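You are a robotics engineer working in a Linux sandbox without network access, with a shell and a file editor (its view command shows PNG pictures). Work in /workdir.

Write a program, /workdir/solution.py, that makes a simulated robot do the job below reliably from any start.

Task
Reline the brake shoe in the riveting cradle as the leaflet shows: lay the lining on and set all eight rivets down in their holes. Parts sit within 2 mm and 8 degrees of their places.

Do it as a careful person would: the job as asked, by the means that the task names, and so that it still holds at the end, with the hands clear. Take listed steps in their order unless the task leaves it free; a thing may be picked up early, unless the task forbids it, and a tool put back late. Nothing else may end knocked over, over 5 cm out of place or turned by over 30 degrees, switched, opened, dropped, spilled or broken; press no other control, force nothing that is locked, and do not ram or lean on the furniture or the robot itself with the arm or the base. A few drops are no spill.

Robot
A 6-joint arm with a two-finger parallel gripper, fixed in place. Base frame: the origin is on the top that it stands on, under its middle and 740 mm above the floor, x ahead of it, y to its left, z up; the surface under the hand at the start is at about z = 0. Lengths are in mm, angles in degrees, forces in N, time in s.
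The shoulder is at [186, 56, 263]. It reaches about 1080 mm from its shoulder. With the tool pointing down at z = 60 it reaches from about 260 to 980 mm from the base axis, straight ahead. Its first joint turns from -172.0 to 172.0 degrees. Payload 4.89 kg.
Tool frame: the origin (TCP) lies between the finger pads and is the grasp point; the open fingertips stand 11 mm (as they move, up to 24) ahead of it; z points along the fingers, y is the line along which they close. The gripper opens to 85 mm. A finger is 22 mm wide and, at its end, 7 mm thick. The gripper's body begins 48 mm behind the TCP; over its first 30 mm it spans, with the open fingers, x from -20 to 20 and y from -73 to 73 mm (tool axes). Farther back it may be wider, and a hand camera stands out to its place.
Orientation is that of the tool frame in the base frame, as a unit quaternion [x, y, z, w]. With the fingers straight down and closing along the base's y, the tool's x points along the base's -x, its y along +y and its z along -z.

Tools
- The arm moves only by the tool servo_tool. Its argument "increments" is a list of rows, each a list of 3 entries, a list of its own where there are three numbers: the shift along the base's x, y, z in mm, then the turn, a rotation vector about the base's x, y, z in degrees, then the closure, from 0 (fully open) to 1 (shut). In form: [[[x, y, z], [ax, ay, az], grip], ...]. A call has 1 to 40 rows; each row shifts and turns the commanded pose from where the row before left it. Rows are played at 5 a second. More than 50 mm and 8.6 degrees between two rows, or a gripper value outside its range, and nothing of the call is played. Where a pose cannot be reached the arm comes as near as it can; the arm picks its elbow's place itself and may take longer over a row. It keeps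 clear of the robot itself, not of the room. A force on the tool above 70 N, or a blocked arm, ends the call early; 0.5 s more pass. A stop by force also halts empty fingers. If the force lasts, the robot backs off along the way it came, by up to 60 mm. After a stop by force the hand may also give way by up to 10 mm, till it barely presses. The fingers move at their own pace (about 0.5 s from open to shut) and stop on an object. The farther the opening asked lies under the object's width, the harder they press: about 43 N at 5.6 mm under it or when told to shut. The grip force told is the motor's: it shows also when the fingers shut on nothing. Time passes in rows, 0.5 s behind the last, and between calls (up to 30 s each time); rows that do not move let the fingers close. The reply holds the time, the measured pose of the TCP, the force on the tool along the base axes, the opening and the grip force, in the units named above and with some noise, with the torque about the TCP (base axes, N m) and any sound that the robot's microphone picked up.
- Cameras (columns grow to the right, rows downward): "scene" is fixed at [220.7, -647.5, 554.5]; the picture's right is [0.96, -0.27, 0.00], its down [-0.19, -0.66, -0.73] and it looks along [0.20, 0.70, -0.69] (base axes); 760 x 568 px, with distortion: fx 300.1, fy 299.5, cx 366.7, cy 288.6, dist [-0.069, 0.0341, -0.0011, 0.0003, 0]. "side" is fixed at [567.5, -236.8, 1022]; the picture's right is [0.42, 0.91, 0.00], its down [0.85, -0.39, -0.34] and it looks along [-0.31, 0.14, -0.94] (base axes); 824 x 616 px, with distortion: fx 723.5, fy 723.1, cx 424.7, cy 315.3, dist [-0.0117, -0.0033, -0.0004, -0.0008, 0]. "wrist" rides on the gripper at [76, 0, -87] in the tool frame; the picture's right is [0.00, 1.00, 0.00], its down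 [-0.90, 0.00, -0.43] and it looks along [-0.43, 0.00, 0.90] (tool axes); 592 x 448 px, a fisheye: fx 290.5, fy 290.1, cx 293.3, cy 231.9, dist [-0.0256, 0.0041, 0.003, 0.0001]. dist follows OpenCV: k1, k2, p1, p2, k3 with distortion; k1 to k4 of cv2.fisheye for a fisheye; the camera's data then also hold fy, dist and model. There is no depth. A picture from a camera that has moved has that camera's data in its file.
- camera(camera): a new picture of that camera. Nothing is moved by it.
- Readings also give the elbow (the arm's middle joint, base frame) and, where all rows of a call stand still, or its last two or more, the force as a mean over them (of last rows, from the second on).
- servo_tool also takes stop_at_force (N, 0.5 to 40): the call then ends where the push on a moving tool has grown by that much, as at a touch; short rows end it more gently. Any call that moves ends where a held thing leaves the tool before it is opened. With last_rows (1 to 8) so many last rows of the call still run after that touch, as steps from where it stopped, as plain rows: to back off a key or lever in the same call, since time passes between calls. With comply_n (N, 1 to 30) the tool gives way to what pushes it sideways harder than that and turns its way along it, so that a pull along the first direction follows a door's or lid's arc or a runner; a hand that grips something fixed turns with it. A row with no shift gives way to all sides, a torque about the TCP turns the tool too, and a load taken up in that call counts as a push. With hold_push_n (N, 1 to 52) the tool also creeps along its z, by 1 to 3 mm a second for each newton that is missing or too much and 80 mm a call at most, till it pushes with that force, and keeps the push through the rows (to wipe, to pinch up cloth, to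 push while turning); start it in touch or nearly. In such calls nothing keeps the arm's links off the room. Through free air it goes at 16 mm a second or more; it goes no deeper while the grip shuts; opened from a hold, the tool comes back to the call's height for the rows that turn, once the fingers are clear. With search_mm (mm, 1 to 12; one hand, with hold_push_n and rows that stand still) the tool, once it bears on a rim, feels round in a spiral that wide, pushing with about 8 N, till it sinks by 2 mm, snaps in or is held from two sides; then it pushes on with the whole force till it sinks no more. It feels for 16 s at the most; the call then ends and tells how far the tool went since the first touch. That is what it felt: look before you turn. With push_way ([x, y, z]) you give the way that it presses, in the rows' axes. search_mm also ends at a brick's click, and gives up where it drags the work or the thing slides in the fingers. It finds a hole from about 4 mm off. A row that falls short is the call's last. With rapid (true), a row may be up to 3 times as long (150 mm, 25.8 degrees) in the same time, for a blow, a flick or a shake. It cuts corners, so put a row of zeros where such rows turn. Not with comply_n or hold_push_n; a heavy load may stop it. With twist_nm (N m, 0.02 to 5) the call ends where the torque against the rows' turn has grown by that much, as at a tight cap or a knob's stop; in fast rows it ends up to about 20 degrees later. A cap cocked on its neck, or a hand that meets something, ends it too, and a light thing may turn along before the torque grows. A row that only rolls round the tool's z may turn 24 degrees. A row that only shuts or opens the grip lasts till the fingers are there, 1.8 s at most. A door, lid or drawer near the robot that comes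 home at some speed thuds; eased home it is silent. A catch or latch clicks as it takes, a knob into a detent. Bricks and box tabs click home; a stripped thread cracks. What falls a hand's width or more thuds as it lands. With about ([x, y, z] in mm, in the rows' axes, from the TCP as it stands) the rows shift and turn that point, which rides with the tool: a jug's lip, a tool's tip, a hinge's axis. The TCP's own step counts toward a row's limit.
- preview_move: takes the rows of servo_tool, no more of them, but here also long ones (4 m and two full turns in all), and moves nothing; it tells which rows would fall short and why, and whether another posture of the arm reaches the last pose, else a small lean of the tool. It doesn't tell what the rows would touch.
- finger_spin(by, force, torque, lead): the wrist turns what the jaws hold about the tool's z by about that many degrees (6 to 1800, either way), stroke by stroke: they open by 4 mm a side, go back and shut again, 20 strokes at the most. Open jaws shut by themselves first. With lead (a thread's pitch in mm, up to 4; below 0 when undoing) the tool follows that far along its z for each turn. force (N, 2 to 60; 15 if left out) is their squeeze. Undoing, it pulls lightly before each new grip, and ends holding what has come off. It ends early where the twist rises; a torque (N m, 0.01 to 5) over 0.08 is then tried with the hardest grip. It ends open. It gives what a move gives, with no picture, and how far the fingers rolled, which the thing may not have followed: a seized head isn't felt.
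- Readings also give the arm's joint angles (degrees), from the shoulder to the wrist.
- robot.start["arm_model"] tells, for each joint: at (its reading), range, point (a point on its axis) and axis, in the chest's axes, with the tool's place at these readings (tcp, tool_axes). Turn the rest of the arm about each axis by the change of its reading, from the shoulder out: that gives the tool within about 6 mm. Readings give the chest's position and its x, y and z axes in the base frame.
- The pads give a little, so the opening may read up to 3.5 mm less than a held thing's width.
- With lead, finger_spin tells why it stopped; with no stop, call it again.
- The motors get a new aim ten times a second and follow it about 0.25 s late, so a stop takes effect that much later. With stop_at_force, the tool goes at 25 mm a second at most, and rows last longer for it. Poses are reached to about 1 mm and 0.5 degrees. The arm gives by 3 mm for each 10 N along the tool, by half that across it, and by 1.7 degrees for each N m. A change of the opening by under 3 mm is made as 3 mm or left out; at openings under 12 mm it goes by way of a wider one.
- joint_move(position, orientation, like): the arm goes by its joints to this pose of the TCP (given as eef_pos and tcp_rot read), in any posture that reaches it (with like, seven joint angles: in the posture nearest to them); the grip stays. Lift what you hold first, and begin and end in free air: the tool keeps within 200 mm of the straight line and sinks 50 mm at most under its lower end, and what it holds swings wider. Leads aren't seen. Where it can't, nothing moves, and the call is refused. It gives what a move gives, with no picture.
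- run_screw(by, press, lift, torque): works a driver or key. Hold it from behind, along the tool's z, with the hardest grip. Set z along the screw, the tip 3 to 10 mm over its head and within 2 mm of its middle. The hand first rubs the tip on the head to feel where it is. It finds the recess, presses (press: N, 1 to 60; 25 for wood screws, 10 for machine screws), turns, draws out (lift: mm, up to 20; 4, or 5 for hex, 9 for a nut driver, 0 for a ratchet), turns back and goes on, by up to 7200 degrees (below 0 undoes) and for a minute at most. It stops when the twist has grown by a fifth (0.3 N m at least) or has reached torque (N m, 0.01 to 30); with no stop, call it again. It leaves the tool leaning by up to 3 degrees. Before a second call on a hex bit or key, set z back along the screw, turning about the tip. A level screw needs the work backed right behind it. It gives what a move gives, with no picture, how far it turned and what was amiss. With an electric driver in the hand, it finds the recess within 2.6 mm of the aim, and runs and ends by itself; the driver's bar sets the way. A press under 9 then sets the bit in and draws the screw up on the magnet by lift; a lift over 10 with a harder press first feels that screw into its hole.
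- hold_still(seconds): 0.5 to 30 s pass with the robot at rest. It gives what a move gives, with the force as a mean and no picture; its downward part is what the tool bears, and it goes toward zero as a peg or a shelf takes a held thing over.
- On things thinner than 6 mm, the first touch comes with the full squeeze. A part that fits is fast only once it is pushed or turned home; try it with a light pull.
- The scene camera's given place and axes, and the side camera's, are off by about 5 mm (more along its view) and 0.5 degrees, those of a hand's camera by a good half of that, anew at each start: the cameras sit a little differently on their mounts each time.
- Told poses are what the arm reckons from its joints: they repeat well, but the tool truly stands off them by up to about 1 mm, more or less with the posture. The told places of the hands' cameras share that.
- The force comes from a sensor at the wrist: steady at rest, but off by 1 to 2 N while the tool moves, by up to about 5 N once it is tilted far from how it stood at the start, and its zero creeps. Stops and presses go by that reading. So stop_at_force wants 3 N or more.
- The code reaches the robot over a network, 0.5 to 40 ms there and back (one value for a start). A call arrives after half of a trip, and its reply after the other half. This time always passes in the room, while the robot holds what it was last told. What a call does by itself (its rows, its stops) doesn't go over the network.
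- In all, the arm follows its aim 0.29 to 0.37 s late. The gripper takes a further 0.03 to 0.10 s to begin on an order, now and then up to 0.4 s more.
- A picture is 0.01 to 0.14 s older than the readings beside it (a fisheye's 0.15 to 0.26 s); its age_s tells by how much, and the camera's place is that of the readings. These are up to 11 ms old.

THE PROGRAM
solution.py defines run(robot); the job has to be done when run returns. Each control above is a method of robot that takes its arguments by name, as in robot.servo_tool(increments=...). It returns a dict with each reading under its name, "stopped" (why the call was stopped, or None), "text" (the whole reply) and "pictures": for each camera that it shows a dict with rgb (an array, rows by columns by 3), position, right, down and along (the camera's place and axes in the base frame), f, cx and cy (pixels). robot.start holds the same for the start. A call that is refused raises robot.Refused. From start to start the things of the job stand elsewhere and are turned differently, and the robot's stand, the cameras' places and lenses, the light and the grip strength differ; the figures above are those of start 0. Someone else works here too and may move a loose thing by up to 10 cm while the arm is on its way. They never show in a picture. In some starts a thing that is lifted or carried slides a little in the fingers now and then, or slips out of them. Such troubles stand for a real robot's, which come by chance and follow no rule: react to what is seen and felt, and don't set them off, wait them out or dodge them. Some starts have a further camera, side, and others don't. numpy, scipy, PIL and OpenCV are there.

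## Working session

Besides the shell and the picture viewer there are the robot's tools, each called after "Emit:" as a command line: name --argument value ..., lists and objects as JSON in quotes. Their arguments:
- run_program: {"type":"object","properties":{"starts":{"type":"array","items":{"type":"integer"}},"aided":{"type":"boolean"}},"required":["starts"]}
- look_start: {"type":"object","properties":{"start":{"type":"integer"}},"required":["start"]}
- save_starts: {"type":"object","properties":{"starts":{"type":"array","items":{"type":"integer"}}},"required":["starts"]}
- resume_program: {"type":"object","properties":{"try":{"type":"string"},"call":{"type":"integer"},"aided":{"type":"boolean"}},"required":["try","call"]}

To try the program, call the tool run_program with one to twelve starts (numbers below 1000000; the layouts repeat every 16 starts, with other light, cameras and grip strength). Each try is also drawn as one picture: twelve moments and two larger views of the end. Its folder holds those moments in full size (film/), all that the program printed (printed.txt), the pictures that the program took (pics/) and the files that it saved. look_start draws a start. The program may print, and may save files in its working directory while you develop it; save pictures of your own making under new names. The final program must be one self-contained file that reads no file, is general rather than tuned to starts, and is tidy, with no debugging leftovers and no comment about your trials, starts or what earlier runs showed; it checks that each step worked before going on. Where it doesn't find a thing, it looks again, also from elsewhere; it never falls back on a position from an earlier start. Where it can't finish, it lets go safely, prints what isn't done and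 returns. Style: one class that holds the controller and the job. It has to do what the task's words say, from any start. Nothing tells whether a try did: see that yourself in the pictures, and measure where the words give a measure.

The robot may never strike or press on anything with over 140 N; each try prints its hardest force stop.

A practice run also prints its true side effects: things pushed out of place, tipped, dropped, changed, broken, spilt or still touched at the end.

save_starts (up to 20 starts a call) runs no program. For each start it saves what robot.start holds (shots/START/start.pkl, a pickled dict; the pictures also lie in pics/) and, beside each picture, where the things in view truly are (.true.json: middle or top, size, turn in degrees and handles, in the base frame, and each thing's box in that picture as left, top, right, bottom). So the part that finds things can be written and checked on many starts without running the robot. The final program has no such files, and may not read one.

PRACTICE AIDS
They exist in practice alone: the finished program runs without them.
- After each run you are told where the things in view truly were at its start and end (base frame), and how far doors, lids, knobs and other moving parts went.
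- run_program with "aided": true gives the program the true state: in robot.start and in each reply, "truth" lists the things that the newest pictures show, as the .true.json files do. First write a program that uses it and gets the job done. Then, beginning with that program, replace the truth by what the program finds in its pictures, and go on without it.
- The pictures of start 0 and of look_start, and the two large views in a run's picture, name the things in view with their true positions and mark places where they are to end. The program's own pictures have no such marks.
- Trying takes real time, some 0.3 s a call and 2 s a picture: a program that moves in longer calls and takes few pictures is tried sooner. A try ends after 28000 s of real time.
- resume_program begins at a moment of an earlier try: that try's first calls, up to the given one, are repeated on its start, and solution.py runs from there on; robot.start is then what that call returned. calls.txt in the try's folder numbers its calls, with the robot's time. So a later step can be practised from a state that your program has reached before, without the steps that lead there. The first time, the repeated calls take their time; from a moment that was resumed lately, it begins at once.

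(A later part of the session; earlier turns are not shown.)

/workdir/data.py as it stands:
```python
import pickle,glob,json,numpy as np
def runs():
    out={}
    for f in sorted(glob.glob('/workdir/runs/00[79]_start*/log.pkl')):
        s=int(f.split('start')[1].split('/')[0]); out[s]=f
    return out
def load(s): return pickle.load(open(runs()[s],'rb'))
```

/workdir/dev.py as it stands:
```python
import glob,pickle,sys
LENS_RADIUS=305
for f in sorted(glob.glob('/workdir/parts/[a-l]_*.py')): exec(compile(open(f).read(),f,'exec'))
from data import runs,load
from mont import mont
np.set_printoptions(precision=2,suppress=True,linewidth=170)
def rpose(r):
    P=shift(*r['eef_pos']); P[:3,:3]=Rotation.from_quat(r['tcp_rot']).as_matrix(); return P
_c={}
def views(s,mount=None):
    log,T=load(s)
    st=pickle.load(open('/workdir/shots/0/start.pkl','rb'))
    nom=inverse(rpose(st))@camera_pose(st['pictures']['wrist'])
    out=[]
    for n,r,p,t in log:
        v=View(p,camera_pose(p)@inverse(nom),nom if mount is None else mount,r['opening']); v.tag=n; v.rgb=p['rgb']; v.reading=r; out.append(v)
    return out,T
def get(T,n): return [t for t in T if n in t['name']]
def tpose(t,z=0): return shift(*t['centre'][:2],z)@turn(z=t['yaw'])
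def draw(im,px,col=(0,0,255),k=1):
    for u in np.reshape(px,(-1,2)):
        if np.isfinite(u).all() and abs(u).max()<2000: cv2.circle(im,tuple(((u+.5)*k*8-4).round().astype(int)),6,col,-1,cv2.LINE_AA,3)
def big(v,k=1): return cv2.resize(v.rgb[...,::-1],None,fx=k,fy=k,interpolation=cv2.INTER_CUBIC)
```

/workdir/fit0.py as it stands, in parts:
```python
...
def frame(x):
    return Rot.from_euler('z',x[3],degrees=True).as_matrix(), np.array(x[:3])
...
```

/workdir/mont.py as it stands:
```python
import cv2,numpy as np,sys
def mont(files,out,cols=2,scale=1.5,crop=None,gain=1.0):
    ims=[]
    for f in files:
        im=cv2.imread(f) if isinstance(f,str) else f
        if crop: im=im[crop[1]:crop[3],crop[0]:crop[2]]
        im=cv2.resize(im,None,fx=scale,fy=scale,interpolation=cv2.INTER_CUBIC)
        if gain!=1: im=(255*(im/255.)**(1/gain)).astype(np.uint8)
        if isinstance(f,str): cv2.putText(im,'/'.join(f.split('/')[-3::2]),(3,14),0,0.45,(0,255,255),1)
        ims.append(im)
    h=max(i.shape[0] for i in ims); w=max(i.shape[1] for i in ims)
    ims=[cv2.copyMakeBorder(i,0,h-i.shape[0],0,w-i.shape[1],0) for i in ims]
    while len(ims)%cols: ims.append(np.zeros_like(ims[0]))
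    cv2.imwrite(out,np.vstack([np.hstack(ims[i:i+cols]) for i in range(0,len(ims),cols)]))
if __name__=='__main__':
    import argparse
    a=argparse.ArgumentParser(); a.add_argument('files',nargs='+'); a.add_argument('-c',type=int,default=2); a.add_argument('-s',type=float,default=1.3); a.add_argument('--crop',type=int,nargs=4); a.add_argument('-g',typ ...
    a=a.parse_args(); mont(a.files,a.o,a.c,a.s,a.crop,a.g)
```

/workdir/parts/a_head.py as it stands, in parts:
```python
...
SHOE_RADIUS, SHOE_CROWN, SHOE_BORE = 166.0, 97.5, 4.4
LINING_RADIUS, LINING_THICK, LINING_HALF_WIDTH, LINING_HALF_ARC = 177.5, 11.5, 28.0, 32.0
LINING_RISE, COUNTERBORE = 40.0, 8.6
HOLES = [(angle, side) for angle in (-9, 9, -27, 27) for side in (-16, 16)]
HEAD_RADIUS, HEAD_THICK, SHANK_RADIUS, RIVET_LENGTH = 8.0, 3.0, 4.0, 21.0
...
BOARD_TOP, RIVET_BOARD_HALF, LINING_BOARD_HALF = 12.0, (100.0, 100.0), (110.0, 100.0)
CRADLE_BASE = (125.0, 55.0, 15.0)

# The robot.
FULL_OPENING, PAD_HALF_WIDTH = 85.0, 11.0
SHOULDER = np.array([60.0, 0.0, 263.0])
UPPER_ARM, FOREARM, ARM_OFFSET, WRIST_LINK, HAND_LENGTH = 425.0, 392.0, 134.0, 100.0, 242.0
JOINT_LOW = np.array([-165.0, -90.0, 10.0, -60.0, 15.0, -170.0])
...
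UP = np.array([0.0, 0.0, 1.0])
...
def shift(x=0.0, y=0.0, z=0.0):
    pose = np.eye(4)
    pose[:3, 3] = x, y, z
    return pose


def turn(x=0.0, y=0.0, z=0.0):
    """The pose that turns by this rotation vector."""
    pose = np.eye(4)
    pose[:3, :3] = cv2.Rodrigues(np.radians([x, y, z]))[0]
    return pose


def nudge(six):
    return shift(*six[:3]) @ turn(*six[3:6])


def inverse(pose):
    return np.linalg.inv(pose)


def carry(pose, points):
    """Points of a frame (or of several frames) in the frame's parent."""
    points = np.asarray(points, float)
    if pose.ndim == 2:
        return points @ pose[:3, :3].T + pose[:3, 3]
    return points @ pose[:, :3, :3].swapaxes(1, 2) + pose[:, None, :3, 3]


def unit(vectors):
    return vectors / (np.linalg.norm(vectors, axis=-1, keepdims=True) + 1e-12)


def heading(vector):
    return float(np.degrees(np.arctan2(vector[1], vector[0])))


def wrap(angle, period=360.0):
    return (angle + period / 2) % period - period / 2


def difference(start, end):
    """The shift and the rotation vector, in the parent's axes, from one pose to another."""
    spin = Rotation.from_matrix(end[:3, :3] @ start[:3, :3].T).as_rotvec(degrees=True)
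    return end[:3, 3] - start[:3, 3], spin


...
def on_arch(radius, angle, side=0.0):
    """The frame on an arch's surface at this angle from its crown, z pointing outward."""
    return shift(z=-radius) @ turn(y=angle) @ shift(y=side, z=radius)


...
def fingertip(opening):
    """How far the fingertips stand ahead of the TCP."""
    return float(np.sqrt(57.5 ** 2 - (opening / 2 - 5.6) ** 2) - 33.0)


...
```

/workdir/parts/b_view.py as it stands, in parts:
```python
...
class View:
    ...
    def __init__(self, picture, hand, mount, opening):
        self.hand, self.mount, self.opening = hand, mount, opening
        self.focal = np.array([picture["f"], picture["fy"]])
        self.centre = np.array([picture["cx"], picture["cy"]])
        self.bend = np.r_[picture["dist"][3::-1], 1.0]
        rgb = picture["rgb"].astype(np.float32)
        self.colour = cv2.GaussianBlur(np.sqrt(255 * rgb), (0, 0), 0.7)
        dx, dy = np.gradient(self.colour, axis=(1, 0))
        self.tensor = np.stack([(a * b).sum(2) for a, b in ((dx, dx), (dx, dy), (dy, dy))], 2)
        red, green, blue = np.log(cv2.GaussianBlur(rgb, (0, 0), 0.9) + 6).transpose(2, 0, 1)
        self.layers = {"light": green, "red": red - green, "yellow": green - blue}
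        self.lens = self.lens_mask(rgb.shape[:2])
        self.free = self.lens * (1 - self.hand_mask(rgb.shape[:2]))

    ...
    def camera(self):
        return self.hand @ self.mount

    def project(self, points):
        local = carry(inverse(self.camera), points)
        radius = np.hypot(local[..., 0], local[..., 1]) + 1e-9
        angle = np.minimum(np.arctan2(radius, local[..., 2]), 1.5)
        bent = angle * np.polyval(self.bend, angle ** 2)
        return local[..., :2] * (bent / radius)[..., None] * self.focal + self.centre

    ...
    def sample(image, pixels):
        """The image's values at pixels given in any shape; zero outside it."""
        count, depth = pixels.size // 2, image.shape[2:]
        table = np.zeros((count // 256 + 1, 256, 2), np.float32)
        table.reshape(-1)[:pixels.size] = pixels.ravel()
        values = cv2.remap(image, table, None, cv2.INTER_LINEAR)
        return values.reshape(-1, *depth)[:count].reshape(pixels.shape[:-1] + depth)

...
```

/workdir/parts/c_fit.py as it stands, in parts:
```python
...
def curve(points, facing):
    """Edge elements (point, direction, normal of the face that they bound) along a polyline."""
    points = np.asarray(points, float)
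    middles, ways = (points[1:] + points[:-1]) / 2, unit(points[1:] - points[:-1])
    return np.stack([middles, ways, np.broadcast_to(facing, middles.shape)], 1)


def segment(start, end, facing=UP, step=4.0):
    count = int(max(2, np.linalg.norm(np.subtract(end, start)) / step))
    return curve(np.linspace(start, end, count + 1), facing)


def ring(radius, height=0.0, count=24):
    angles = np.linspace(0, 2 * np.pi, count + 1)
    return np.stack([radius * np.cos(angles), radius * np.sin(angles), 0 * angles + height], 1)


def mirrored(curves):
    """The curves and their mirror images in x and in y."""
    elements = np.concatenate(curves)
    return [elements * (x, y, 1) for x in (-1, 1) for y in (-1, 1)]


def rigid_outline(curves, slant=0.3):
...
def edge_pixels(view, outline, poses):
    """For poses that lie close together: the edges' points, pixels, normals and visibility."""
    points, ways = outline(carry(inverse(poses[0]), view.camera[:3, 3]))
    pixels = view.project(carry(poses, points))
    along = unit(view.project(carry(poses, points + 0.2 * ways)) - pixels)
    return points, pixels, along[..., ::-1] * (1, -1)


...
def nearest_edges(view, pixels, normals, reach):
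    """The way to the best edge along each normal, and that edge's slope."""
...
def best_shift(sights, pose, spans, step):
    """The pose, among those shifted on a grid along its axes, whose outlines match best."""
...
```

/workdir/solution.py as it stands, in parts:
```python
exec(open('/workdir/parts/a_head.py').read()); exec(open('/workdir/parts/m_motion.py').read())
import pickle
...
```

View /workdir/v/a.png

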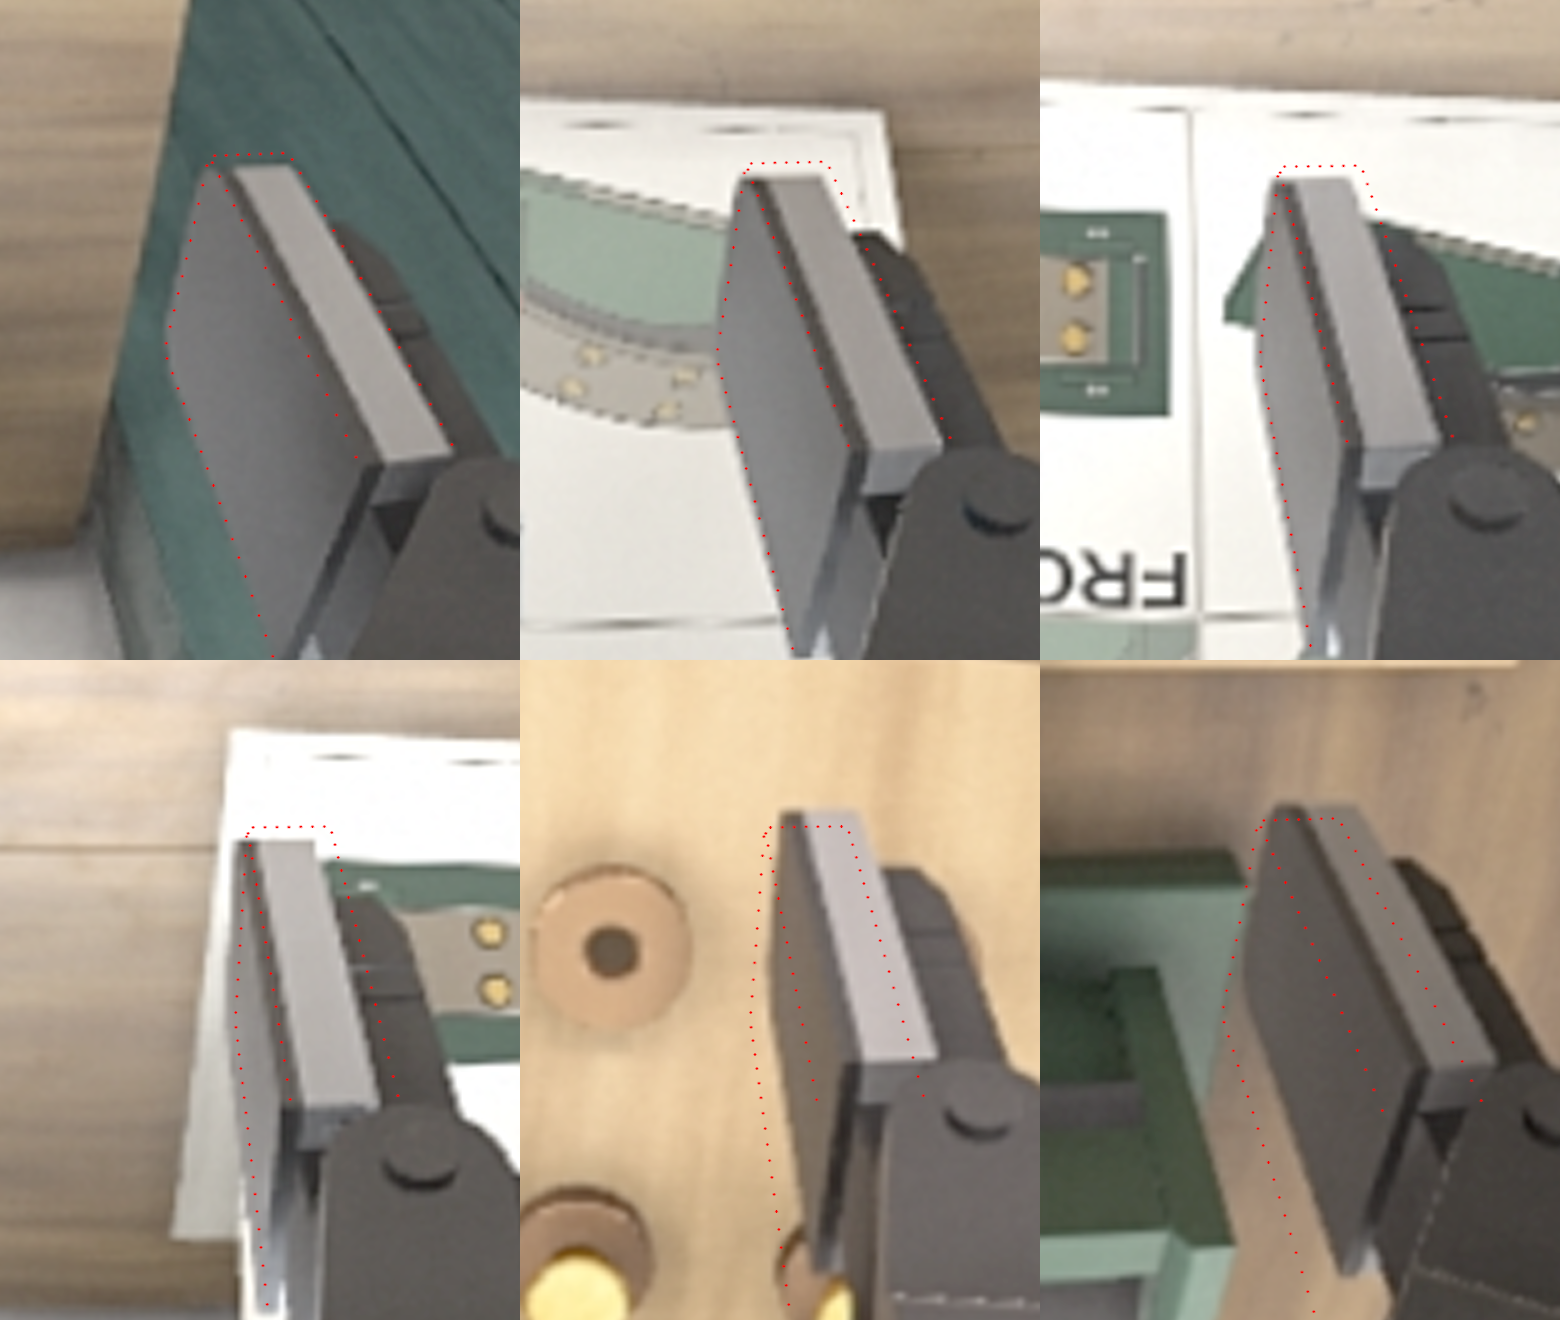

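```bash
cd /workdir && cat >> parts/c_fit.py <<'EOF'


def top_down(views, layer, grid, height):
    """A layer of the views as seen from above on a level plane; NaN where none sees it."""
    points = np.dstack([grid, np.full(grid.shape[:2], height)])
    total, weights = np.zeros((2, *grid.shape[:2]))
    for view in views:
        pixels = view.project(points)
        steepness = unit(view.camera[:3, 3] - points)[..., 2]
        weight = (view.sample(view.free, pixels) > 0.99) * steepness ** 12
        total += weight * view.sample(view.layers[layer], pixels)
        weights += weight
    return total / np.where(weights > 1e-5, weights, np.nan)


def border(curves, gap):
    """Pairs of places to the left and to the right of curves that lie flat."""
    points, ways, _ = np.concatenate(curves).swapaxes(0, 1)
    left = gap * np.cross(UP, ways)
    return np.stack([points + left, points - left], 1)[..., :2]


def rectangle(half_length, half_width, height=0.0, step=4.0):
    corners = [(x * half_length, y * half_width, height)
               for x, y in ((1, 1), (-1, 1), (-1, -1), (1, -1), (1, 1))]
    return [segment(start, end, UP, step) for start, end in zip(corners, corners[1:])]


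def locate(views, pattern, centre, reach, period=180, cell=4.0):
    """Search the bench for a pattern; gives its level pose and how well it matches, up to 1.

    Each part of a pattern is (layer, height, pairs of places, by how much the first is higher).
    """
    margin = int(max(np.linalg.norm(part[2], axis=-1).max() for part in pattern) / cell) + 2
    inner = int(reach / cell)
    steps = cell * np.arange(-inner - margin, inner + margin + 1)
    grid = np.dstack(np.meshgrid(steps, steps, indexing="ij")) + centre[:2]
    maps = [(top_down(views, layer, grid, height) / contrast).astype(np.float32)
            for layer, height, _, contrast in pattern]
    size, best = 2 * inner + 1, (np.eye(4), -1.0)
    for yaw in range(0, period, 3):
        scores = []
        for image, (_, _, pairs, _) in zip(maps, pattern):
            cells = (pairs @ turn(z=yaw)[:2, :2].T / cell).round().astype(int) + margin
            total = np.zeros((size, size), np.float32)
            for (a, b), (c, d) in cells:
                contrast = image[a:a + size, b:b + size] - image[c:c + size, d:d + size]
                total += cv2.patchNaNs(np.clip(contrast, -1, 1), 0)
            scores.append(total / len(cells))
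        score = np.mean(scores, 0)
        row, column = np.unravel_index(score.argmax(), score.shape)
        if score[row, column] > best[1]:
            best = shift(*grid[row + margin, column + margin]) @ turn(z=yaw), score[row, column]
    return best
EOF
cat > parts/d_models.py <<'EOF'


# ---------------------------------------------------------------- what the things look like

def arch_curves(radius, bore, half_arc):
    """The rims of the eight holes and the two long edges of an arch."""
    curves = []
    for angle, side in HOLES:
        rim, place = ring(bore), on_arch(radius, angle, side)
        rim[:, 2] = -rim[:, 0] ** 2 / (2 * radius)
        curves.append(curve(carry(place, rim), place[:3, 2]))
    for side in (-HALF_WIDTH, HALF_WIDTH):
        places = np.array([on_arch(radius, angle, side)
                           for angle in np.linspace(-half_arc, half_arc, 33)])
        curves.append(curve(places[:, :3, 3], places[1:, :3, 2]))
    return curves


def lining_outline():
    ends = [on_arch(LINING_RADIUS, angle) for angle in (-LINING_HALF_ARC, LINING_HALF_ARC)]
    ends = [segment(*carry(end, [(0, -HALF_WIDTH, 0), (0, HALF_WIDTH, 0)]), end[:3, 2])
            for end in ends]
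    return rigid_outline(arch_curves(LINING_RADIUS, COUNTERBORE, LINING_HALF_ARC) + ends, 0.45)


def cradle_outline(bare):
    """The tops of the cradle's guides and, while it is bare, the shoe."""
    (start, end), (_, outer), top = CHEEK
    cheek, stop = top - SHOE_CROWN, END_STOP[1] - SHOE_CROWN
    curves = mirrored([segment((start, outer, cheek), (end, outer, cheek)),
                       segment((end, 0, stop), (end, HALF_WIDTH, stop))])
    return rigid_outline(curves + (arch_curves(SHOE_RADIUS, SHOE_BORE, 24) if bare else []), 0.45)


def pad_outline(opening):
    """The edges of the finger pads that the hand's camera sees, in the tool frame."""
    gap, tip, side = opening / 2, fingertip(opening), (1, 0, 0)
    strip, back, front, rear, far, tip_far = PAD
    corners = [(PAD_HALF_WIDTH, gap + y, tip - z) for y, z in (
        (strip, front), (back, front), (back, rear), (strip, rear), (strip, front))]
    curves = [segment(start, end, side, 1.5) for start, end in zip(corners, corners[1:])]
    curves.append(segment((-far, gap, tip - 5), (-far, gap, tip - 33), side, 1.5))
    curves.append(segment((-7, gap, tip - tip_far), (7, gap, tip - tip_far), side, 1.5))
    return rigid_outline(curves + [elements * (1, -1, 1) for elements in curves], -1)


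def rivet_outline(eye):
    """A rivet's silhouette."""
    pieces = []
    for radius, height, outward in ((HEAD_RADIUS, 0, 1), (HEAD_RADIUS, -HEAD_THICK, -1),
                                    (SHANK_RADIUS, -RIVET_LENGTH, -1)):
        elements = curve(ring(radius, height, int(4 * radius)), UP)
        wall_seen = elements[:, 0, :2] @ eye[:2] > radius ** 2
        pieces.append(elements[wall_seen != (outward * (eye[2] - height) > 0)])
    across = SHANK_RADIUS * unit(np.cross(UP, eye))
    pieces += [segment(way - HEAD_THICK * UP, way - RIVET_LENGTH * UP, step=1.5)
               for way in (across, -across)]
    head, shank = np.concatenate(pieces[:2]), np.concatenate(pieces[2:])
    sight = unit(eye - shank[:, 0])
    for height in (0, -HEAD_THICK):
        passing = shank[:, 0] + sight * ((height - shank[:, 0, 2]) / (sight[:, 2] + 1e-9))[:, None]
        clear = np.hypot(passing[:, 0], passing[:, 1]) > HEAD_RADIUS + 0.5
        shank, sight = shank[clear], sight[clear]
    return tuple(np.concatenate([head, shank]).swapaxes(0, 1)[:2])


def cradle_pattern():
    """A grey shoe between green guides, on a green base that stands on wood."""
    guides = [[(x * 75, y, ), (x * 102, y)] for x in (-1, 1) for y in (-20, -7, 7, 20)]
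    guides += [[(x * along, y * 15), (x * along, y * 34)]
               for x in (-1, 1) for y in (-1, 1) for along in (78, 88)]
    base = border(rectangle(*CRADLE_BASE[:2], step=25), 7)[:, ::-1]
    return [("red", 84, np.array(guides, float), 0.15), ("red", CRADLE_BASE[2], base, 0.25)]


def lining_pattern():
    """A grey strip on wood."""
    return [("wood", 42, border(rectangle(92, HALF_WIDTH, step=16), 10)[:, ::-1], 0.2)]


def board_pattern(half, bushes=()):
    """A pale board on the darker bench, with its brown bushes."""
    pattern = [("light", BOARD_TOP, border(rectangle(*half, step=20), 6), 0.25)]
    if bushes:
        pairs = [[(x + 19 * a, y + 19 * b), (x + 6 * a, y + 6 * b)]
                 for x, y in bushes for a, b in ((1, 1), (-1, -1))]
        pattern.append(("light", BUSH_TOP, np.array(pairs, float), 0.15))
    return pattern


def leaflet_pattern():
    """The white sheet's foot on the bench; the leaflet leans back towards +y."""
    half = LEAFLET_HALF_WIDTH
    foot = [segment(start, end, step=step) for start, end, step in (
        ((-half, 24, 0), (-half, 4, 0), 4), ((-half, 0, 0), (half, 0, 0), 20),
        ((half, 4, 0), (half, 24, 0), 4))]
    return [("paper", 8, border(foot, 7), 0.8)]
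EOF
python3 - <<'EOF'
s=open('/workdir/parts/b_view.py').read()
s=s.replace('''        self.layers = {"light": green, "red": red - green, "yellow": green - blue}
''','''        self.layers = {"light": green, "red": red - green, "yellow": green - blue,
                       "wood": red - blue + green / 2, "paper": 3 * blue - 2 * red}
''')
open('/workdir/parts/b_view.py','w').write(s)
s=open('/workdir/parts/a_head.py').read()
s=s.replace("LINING_HALF_WIDTH","HALF_WIDTH")
s=s.replace("CRADLE_BASE = (125.0, 55.0, 15.0)\n","""BUSH_RADIUS, BUSH_TOP = 13.0, 20.0
BUSHES = [(x, y) for x in (-69, -23, 23, 69) for y in (-41, 5)]
CRADLE_BASE = (125.0, 55.0, 15.0)
CHEEK, END_STOP = ((72.0, 108.0), (28.5, 38.5), 86.0), ((94.5, 108.0), 81.5)
LEAFLET_HALF_WIDTH = 210.0
""")
s=s.replace("FULL_OPENING, PAD_HALF_WIDTH = 85.0, 11.0\n","FULL_OPENING, PAD_HALF_WIDTH = 85.0, 11.0\nPAD = (1.7, 7.3, 0.3, 37.5, 11.0, 0.0)\n")
open('/workdir/parts/a_head.py','w').write(s)
EOF
cat > t_locate.py <<'EOF'
from dev import *
import time
def err(P,t,per=180,off=(0,0)):
    Q=tpose(t)@shift(*off); d=(inverse(Q)@P); return '(%4.0f %4.0f %3.0f)'%(d[0,3],d[1,3],wrap(heading(d[:3,0]),per))
for s in sorted(runs()):
    V,T=views(s); t0=time.time()
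    O=[v for v in V if v.tag=='over']; S=[v for v in V if v.tag in('over','survey')]
    C,q=locate(O,cradle_pattern(),np.array([300,0.]),420); o=f'{s} cradle {q:.2f} '+err(C,get(T,'cradle')[0])
    c=C[:3,3]
    L,q=locate(S,lining_pattern(),c,450); o+=f' lining {q:.2f} '+err(L,get(T,'new brake')[0])
    B,q=locate(S,board_pattern(RIVET_BOARD_HALF,BUSHES),c,400,360); o+=f' board {q:.2f} '+err(B,get(T,'rivet board')[0],360)
    B,q=locate(S,board_pattern(LINING_BOARD_HALF),L[:3,3],130); o+=f' lboard {q:.2f} '+err(B,get(T,'lining board')[0])
    B,q=locate(S,leaflet_pattern(),c,300,360); o+=f' leaf {q:.2f} '+err(B,get(T,'leaflet')[0],360,(0,-96))
    print(o,round(time.time()-t0,1))
EOF
python3 t_locate.py
```

```text
16 cradle 0.90 (   1    6   0) lining 0.99 (   5    3   2) board 0.97 (   0    5   0) lboard 1.00 (   1    6  -1) leaf 1.00 (   3    1  -1) 0.9
17 cradle 1.00 (   3    2   0) lining 0.99 (   8    2  -1) board 0.72 (-549   78  -3) lboard 1.00 (   2   -1  -1) leaf 0.99 (   6   -5  -0) 1.0
18 cradle 0.90 (   1    2   0) lining 0.99 (  10    3   1) board 0.99 (   6   -1  -1) lboard 1.00 (   7    3   1) leaf 1.00 (   4   -4   0) 0.9
19 cradle 0.99 (   5   -2   0) lining 0.99 (   8   -4  -4) board 0.92 (   3   -7   0) lboard 1.00 (   5   -4  -1) leaf 1.00 (   4   -4  -1) 1.0
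20 cradle 0.97 (   1    2   0) lining 0.99 (   3   -3   1) board 0.88 (   1   -4  -0) lboard 1.00 (  -2   -3   1) leaf 0.99 (   2   -2   1) 0.8
21 cradle 0.90 (  -3    2   0) lining 1.00 (   5    2   1) board 0.98 (   1    1   0) lboard 1.00 (   1    2   1) leaf 1.00 (   3   -3   1) 0.8
22 cradle 0.93 (   1   -6   0) lining 0.98 (   9   -3   3) board 0.98 (   1   -7   0) lboard 1.00 (   1   -7   0) leaf 1.00 (   4  -14  -0) 0.9
23 cradle 0.99 (   1   -6   0) lining 0.98 (   9   -3  -3) board 0.93 (   1   -3   0) lboard 1.00 (   5   -3   0) leaf 1.00 (   1   -6  -0) 0.9
24 cradle 0.91 (  -3   -2   3) lining 0.99 (   5   -4  -1) board 1.00 (  -3   -3   0) lboard 1.00 (  -1   -0  -1) leaf 1.00 (   0   -7  -0) 0.9
25 cradle 0.92 (  -3   -2   0) lining 0.99 (   6    1  -3) board 1.00 (   0   -4   0) lboard 1.00 (   2   -3   0) leaf 1.00 (   3   -8  -0) 0.9
26 cradle 0.91 (  -3    2   0) lining 0.98 (   7    2  -3) board 0.98 (   0    0   0) lboard 1.00 (   0   -3   0) leaf 1.00 (  -5    0   0) 0.9
28 cradle 0.90 (   5    2   0) lining 0.99 (   9    5  -3) board 0.99 (   6   -0  -1) lboard 1.00 (   5   -3   0) leaf 1.00 (   4   -6   0) 0.9
29 cradle 1.00 (  -3   -2   0) lining 0.96 (   6    3   1) board 1.00 (  -3   -3   0) lboard 1.00 (   3   -1  -2) leaf 1.00 (   3   -7   1) 0.9
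30 cradle 1.00 (   1   -2   0) lining 0.97 (   5   -1   0) board 0.97 (   2   -2   0) lboard 1.00 (   4   -1   0) leaf 1.00 (  -1   -5  -0) 0.9
43 cradle 0.88 (   1   -1   0) lining 0.95 (   8    2   0) board 0.96 (   2   -9  -1) lboard 1.00 (   3   -7   0) leaf 1.00 (  -2   -8  -0) 0.9
```

```bash
cd /workdir && cat > t_bundle.py <<'EOF'
from dev import *
# per start: mount (camera frame 6) + lining pose (3+z); cradle and standing rivets at the truth
def obs(v,outline,P,reach):
    pts,px,n=edge_pixels(v,outline,P[None]); px,n=px[0],n[0]
    ok=v.sample(v.free,px)>.5
    if ok.sum()<4: return None
    off,st=nearest_edges(v,px[ok],n[ok],reach)
    return pts[ok],px[ok]+n[ok]*off[:,None],n[ok],np.tanh(st/6)
res={}
for s in sorted(runs()):
    V,T=views(s); nom=V[0].mount.copy(); V=V[1:]
    C=tpose(get(T,'cradle')[0],SHOE_CROWN); L0=tpose(get(T,'new brake')[0],52)
    R=[shift(*t['centre'][:2],21 if t['centre'][2]<15 else 33) for t in get(T,'brass') if not t['tilt']]
    # initial by pads
    for v in V: v.keep=v.free; v.free=v.lens
    S=[(v,pad_outline(v.opening)) for v in V[:6]]
    hands=[v.hand for v in V]
    for v in V: v.hand=np.eye(4)
    D=best_shift(S[:3],np.eye(4),(7,7,7),1.0); D,sup=fit(S,D,(3,3,3,.2,.2,.2))
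    for v,h in zip(V,hands): v.hand=h; v.free=v.keep
    m0=inverse(D)@nom
    x=np.zeros(10); co,lo=cradle_outline(True),lining_outline()
    def setx(x):
        for v in V: v.mount=m0@nudge(x[:6])
        return {'c':C,'l':L0@nudge([*x[6:9],0,0,x[9]]),**{i:r for i,r in enumerate(R)}}
    for reach in (4,3,2,1.5,1.5):
        P=setx(x); O=[]
        for v in V:
            for k,p in P.items():
                d=np.linalg.norm(v.camera[:3,3]-p[:3,3])
                if d>(420 if k in('c','l') else 300): continue
                o=obs(v,co if k=='c' else lo if k=='l' else rivet_outline,p,reach)
                if o: O.append((v,k,o))
        def f(x):
            P=setx(x); return np.concatenate([((v.project(carry(P[k],o[0]))-o[1])*o[2]).sum(1)*o[3] for v,k,o in O])
        r=least_squares(f,x,loss='cauchy',f_scale=reach/4,x_scale=[1,1,1,.2,.2,.2,1,1,1,1],max_nfev=8); x=r.x
    setx(x); res[s]=V[0].mount
    tip=np.array([0,0,20.]); e=carry(V[0].mount@inverse(m0),tip)-tip
    print(s,'pad sup %.2f'%sup,'true-nom',np.r_[difference(nom,V[0].mount)],'tip err',e,'lining',x[6:],np.median(abs(r.fun)).round(2))
pickle.dump(res,open('mounts.pkl','wb'))
EOF
time python3 t_bundle.py
```

```text
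16 pad sup 0.73 true-nom [ 4.51  0.72 -1.78  0.09 -0.02 -0.15] tip err [ 0.65 -0.19  0.25] lining [ 0.25  0.35 -0.5  -0.2 ] 0.36
17 pad sup 0.72 true-nom [-0.97  0.89  2.32 -0.16 -0.06  0.1 ] tip err [ 0.59 -0.27  0.36] lining [-0.61  0.25 -0.83 -0.23] 0.36
18 pad sup 0.70 true-nom [ 0.78  2.19 -1.08 -0.19 -0.05  0.19] tip err [0.23 0.32 0.35] lining [ 0.56  1.04 -0.47 -0.22] 0.43
19 pad sup 0.70 true-nom [-2.86  0.65 -0.11 -0.28 -0.08 -0.07] tip err [0.64 0.21 0.25] lining [ 0.28 -0.28 -0.26 -0.29] 0.37
20 pad sup 0.67 true-nom [-0.73  1.06  2.52  0.09 -0.2   0.22] tip err [ 0.56 -0.3   0.31] lining [-0.5   0.37 -0.49  0.14] 0.43
21 pad sup 0.67 true-nom [ 1.57  0.77 -3.3   0.11 -0.01  0.26] tip err [ 0.29 -0.15 -1.01] lining [-0.59  0.73 -0.17 -0.07] 0.4
22 pad sup 0.73 true-nom [-3.38  1.32 -2.51 -0.12 -0.39  0.04] tip err [-0.36 -0.43  0.11] lining [-0.13  0.55 -0.68  0.09] 0.37
23 pad sup 0.67 true-nom [-2.83  1.9   0.65 -0.03  0.09 -0.35] tip err [-0.01 -0.1   0.14] lining [-0.1  -0.26 -0.3   0.01] 0.35
24 pad sup 0.69 true-nom [ 0.47  0.06  2.49  0.24 -0.39  0.05] tip err [-0.43  0.72  0.29] lining [ 0.71 -0.75 -0.79  0.06] 0.41
25 pad sup 0.69 true-nom [-2.57 -1.45 -1.17  0.07 -0.04 -0.21] tip err [-0.09  0.19  0.33] lining [-0.38 -0.4  -0.54 -0.2 ] 0.37
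26 pad sup 0.70 true-nom [ 0.62  0.01  2.47  0.22 -0.05  0.16] tip err [-0.09 -0.43 -0.01] lining [-0.13  0.51 -0.89  0.28] 0.39
28 pad sup 0.75 true-nom [ 0.11  2.27  4.01 -0.16 -0.1   0.05] tip err [ 0.63 -0.06  0.28] lining [ 0.05  0.14 -0.19 -0.07] 0.36
29 pad sup 0.70 true-nom [-2.15 -2.19  1.17 -0.16  0.12 -0.44] tip err [ 0.27 -0.29  0.86] lining [ 0.3  -1.17 -0.87 -0.42] 0.4
30 pad sup 0.69 true-nom [ 1.18 -0.4  -3.02 -0.07 -0.07  0.2 ] tip err [-0.19  0.13  0.42] lining [-0.   -0.2  -0.58 -0.07] 0.43
43 pad sup 0.74 true-nom [-2.39 -0.8   6.06 -0.35 -0.34  0.31] tip err [ 0.05 -0.5   1.24] lining [ 0.32  0.61 -0.24 -0.05] 0.36
real	0m30.113s
user	0m43.291s
sys	0m0.931s
```

```bash
cd /workdir && python3 - <<'EOF'
from dev import *
M=pickle.load(open('mounts.pkl','rb')); ims=[]
for s,tag,i in ((19,'cradle',0),(19,'cradle',1),(20,'lining',1),(21,'lining',0)):
    V,T=views(s,M[s]); v=[v for v in V if v.tag==tag][i]; k=3; im=big(v,k)
    C=tpose(get(T,'cradle')[0],SHOE_CROWN); L=tpose(get(T,'new brake')[0],52)
    o,P=(cradle_outline(True),C) if tag=='cradle' else (lining_outline(),L)
    P,sup=fit([(v,o)],P,(2,2,2,.3,.3,1)); print(sup)
    px=edge_pixels(v,o,P[None])[1][0]; draw(im,px,k=k)
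    lo=np.maximum(px.min(0)-12,0)*k; hi=(px.max(0)+12)*k
    im=(255*(im[int(lo[1]):int(hi[1]),int(lo[0]):int(hi[0])]/255)**.7).astype(np.uint8)
    ims.append(im if im.shape[1]>im.shape[0] else np.ascontiguousarray(np.rot90(im)))
mont(ims,'v/a.png',2,1)
EOF
```

```text
0.628655731678009
0.6572497487068176
0.9373194575309753
0.8436384797096252
```

View /workdir/v/a.png

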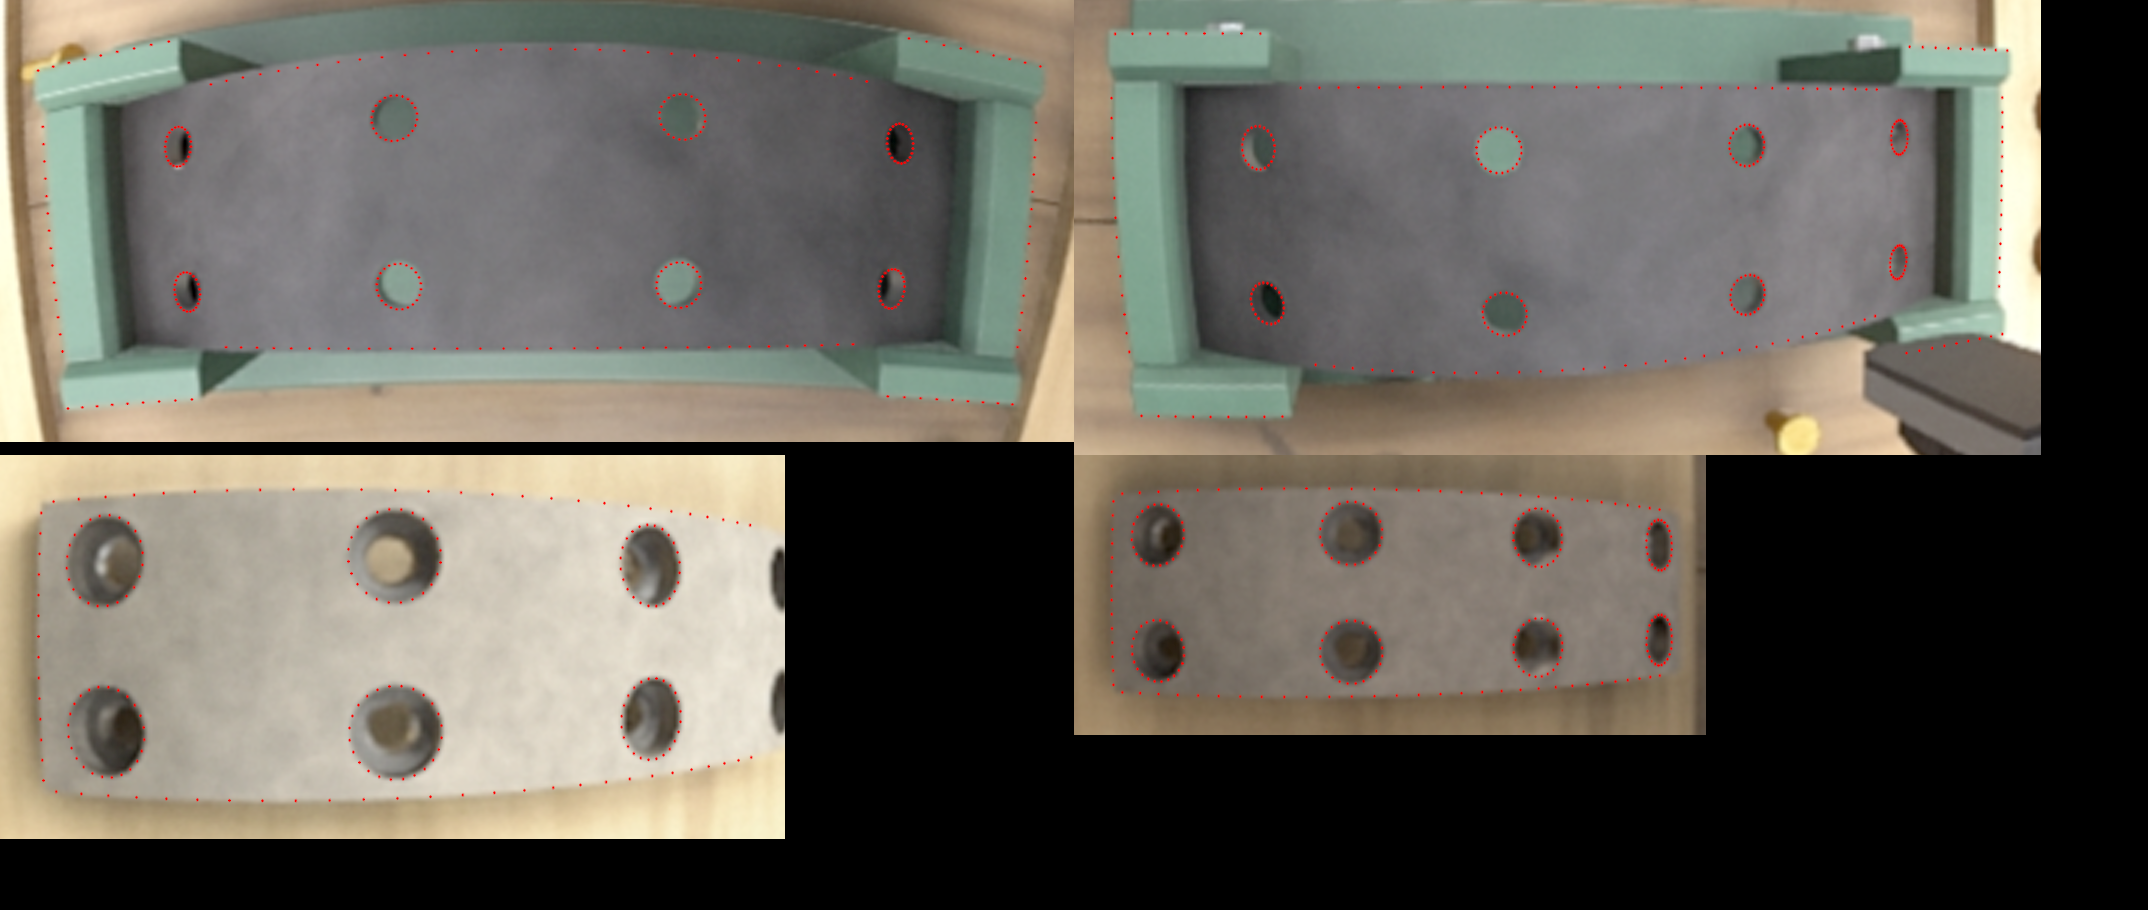

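```bash
cd /workdir && cat > t_dims.py <<'EOF'
import dev
from dev import *
M=pickle.load(open('mounts.pkl','rb'))
names='shoeR shoeCrown shoeBore shoeHW linR cbore linHW linArc a1 a2 side cheekOut cheekTop stopOut stopTop headR shankR strip back front rear far tipfar'.split()
th=np.array([166,97.5,4.4,28.5,177.5,8.5,28,32,9,27,16,38.5,86,107.3,81.5,8,4,1.7,7.3,.3,37.5,11,0.])
def build(th):
    p=dict(zip(names,th)); g=dev.__dict__
    g['HOLES']=[(a,s) for a in (-p['a1'],p['a1'],-p['a2'],p['a2']) for s in (-p['side'],p['side'])]
    g['HALF_WIDTH']=p['shoeHW']; sh=arch_curves(p['shoeR'],p['shoeBore'],24); sh=[c+np.array([[0,0,p['shoeCrown']],[0,0,0],[0,0,0]]) for c in sh]
    cr=mirrored([curve(np.linspace((74,p['cheekOut'],p['cheekTop']),(106,p['cheekOut'],p['cheekTop']),9),UP),curve(np.linspace((p['stopOut'],0,p['stopTop']),(p['stopOut'],28,p['stopTop']),8),UP)])
    g['HALF_WIDTH']=p['linHW']; li=arch_curves(p['linR'],p['cbore'],p['linArc'])
    for a in (-p['linArc'],p['linArc']):
        e=on_arch(p['linR'],a); li.append(curve(carry(e,np.linspace((0,-28,0),(0,28,0),15)),e[:3,2]))
    def pad(o):
        gap,tip=o/2,fingertip(o); c=[(11,gap+y,tip-z) for y,z in ((p['strip'],p['front']),(p['back'],p['front']),(p['back'],p['rear']),(p['strip'],p['rear']),(p['strip'],p['front']))]
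        L=[curve(np.linspace(a,b,n),(1,0,0)) for a,b,n in zip(c,c[1:],(5,20,5,20))]
        L+=[curve(np.linspace((-p['far'],gap,tip-5),(-p['far'],gap,tip-33),16),(1,0,0)),curve(np.linspace((-7,gap,tip-p['tipfar']),(7,gap,tip-p['tipfar']),9),(1,0,0))]
        return np.concatenate(L+[e*(1,-1,1) for e in L])
    return {'c':np.concatenate(sh+cr),'l':np.concatenate(li),'pad':pad,'hr':p['headR'],'sr':p['shankR']}
D={}
for s in sorted(runs()):
    V,T=views(s,M[s]); V=V[1:]
    D[s]=dict(V=V,C=tpose(get(T,'cradle')[0]),L=tpose(get(T,'new brake')[0],52),R=[shift(*t['centre'][:2],21 if t['centre'][2]<15 else 33) for t in get(T,'brass') if not t['tilt']],m=M[s],off=np.zeros(3))
for it,reach in enumerate((2.5,2,1.5,1.5,1.2,1.2)):
    B0=build(th); Bs=[build(th+.01*e) for e in np.eye(len(th))]
    n=len(th); H=np.zeros((n,n)); g=np.zeros(n); keep={}; allr={}
    for s,d in D.items():
        J=[];r=[];W=[]
        for v in d['V']:
            v.mount=d['m']; eye=v.camera[:3,3]
            items=[('c',d['C']),('l',d['L']),('pad',v.hand@shift(*d['off']))]+[('r',p) for p in d['R']]
            for k,P in items:
                dist=np.linalg.norm(eye-P[:3,3])
                if dist>(400 if k!='r' else 260): continue
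                e=carry(inverse(P),eye)
                if k=='r':
                    pts,ways=rivet_outline(e); head=pts[:,2]>-3.2; hd=np.hypot(pts[:,0],pts[:,1])>6
                    def el(B): q=pts.copy(); q[hd,:2]*=B['hr']/8; q[~hd,:2]*=B['sr']/4; return q
                    sel=slice(None)
                else:
                    f=(lambda B:B[k](v.opening)) if k=='pad' else (lambda B:B[k])
                    E=f(B0); sel=(unit(e-E[:,0])*E[:,2]).sum(1)>(-1 if k=='pad' else .45); ways=E[sel,1]; el=lambda B:f(B)[sel,0]
                p0=el(B0)
                if len(p0)<4: continue
                px=v.project(carry(P,p0)); nr=unit(v.project(carry(P,p0+.2*ways))-px)[:,::-1]*(1,-1)
                ok=v.sample(v.lens if k=='pad' else v.free,px)>.5
                if ok.sum()<4: continue
                off,st=nearest_edges(v,px[ok],nr[ok],reach); dn=lambda q:((q-px)*nr).sum(1)[ok]/.01
                cols=[dn(v.project(carry(P,el(B)))) for B in Bs]
                for i in range(6):
                    v.mount=d['m']@nudge(.01*np.eye(6)[i]); cols.append(dn(v.project(carry(P,p0))))
                v.mount=d['m']
                for i in (0,1,2,5): cols.append(dn(v.project(carry(P@nudge(.01*np.eye(6)[i]),p0)))*(k=='l'))
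                for i in range(3): cols.append(dn(v.project(carry(P@nudge(.01*np.eye(6)[i]),p0)))*(k=='pad'))
                J.append(np.array(cols).T); r.append(off); W.append(np.tanh(st/6)/(1+(off/(reach/3))**2)); allr.setdefault(k,[]).append(off)
        J,r,W=map(np.concatenate,(J,r,W)); A=J.T*W@J; b=J.T*W@r
        A[-3:,-3:]+=np.eye(3)*300; b[-3:]-=300*d['off']
        Ai=np.linalg.inv(A[n:,n:]); H+=A[:n,:n]-A[:n,n:]@Ai@A[n:,:n]; g+=b[:n]-A[:n,n:]@Ai@b[n:]; keep[s]=(Ai,A[n:,:n],b[n:])
    dt=np.linalg.solve(H+np.eye(n)*3,g); th+=dt
    for s,d in D.items():
        Ai,Cc,b=keep[s]; x=Ai@(b-Cc@dt); d['m']=d['m']@nudge(x[:6]); d['L']=d['L']@nudge([*x[6:9],0,0,x[9]]); d['off']+=x[10:]
    print({k:float(np.median(abs(np.concatenate(v))).round(2)) for k,v in allr.items()})
print(dict(zip(names,th.round(2).tolist())))
print([ (s,d['L'][2,3].round(1).item(),d['off'].round(1).tolist()) for s,d in D.items()])
pickle.dump({s:d['m'] for s,d in D.items()},open('mounts2.pkl','wb'))
EOF
time python3 t_dims.py
```

```text
{'pad': 0.82, 'l': 0.46, 'c': 0.51, 'r': 0.78}
{'pad': 0.39, 'l': 0.29, 'c': 0.37, 'r': 0.66}
{'pad': 0.31, 'l': 0.28, 'c': 0.37, 'r': 0.63}
{'pad': 0.27, 'l': 0.28, 'c': 0.37, 'r': 0.62}
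{'pad': 0.24, 'l': 0.26, 'c': 0.35, 'r': 0.63}
{'pad': 0.23, 'l': 0.26, 'c': 0.36, 'r': 0.63}
{'shoeR': 165.33, 'shoeCrown': 97.85, 'shoeBore': 4.31, 'shoeHW': 29.04, 'linR': 176.15, 'cbore': 8.41, 'linHW': 28.06, 'linArc': 32.27, 'a1': 9.03, 'a2': 27.13, 'side': 15.81, 'cheekOut': 39.06, 'cheekTop': 85.44, 'stopOut': 107.99, 'stopTop': 81.09, 'headR': 7.56, 'shankR': 3.63, 'strip': 1.63, 'back': 6.87, 'front': 2.67, 'rear': 37.04, 'far': 10.26, 'tipfar': 0.12}
[(16, 51.9, [0.1, -0.1, 0.0]), (17, 51.4, [0.2, -0.1, 0.1]), (18, 51.9, [0.0, -0.0, 0.0]), (19, 52.2, [0.2, 0.0, 0.1]), (20, 51.9, [0.1, -0.1, 0.1]), (21, 51.8, [0.1, -0.0, -0.1]), (22, 51.4, [0.0, -0.2, -0.1]), (23, 52.0, [-0.0, -0.1, -0.0]), (24, 52.2, [-0.0, 0.1, -0.0]), (25, 52.2, [-0.0, -0.0, -0.0]), (26, 51.9, [0.0, -0.1, 0.0]), (28, 52.3, [0.1, -0.0, 0.0]), (29, 52.0, [0.0, -0.1, 0.0]), (30, 51.5, [0.0, -0.1, -0.0]), (43, 52.5, [0.1, -0.0, 0.0])]
real	0m38.623s
user	0m38.700s
sys	0m4.254s
```

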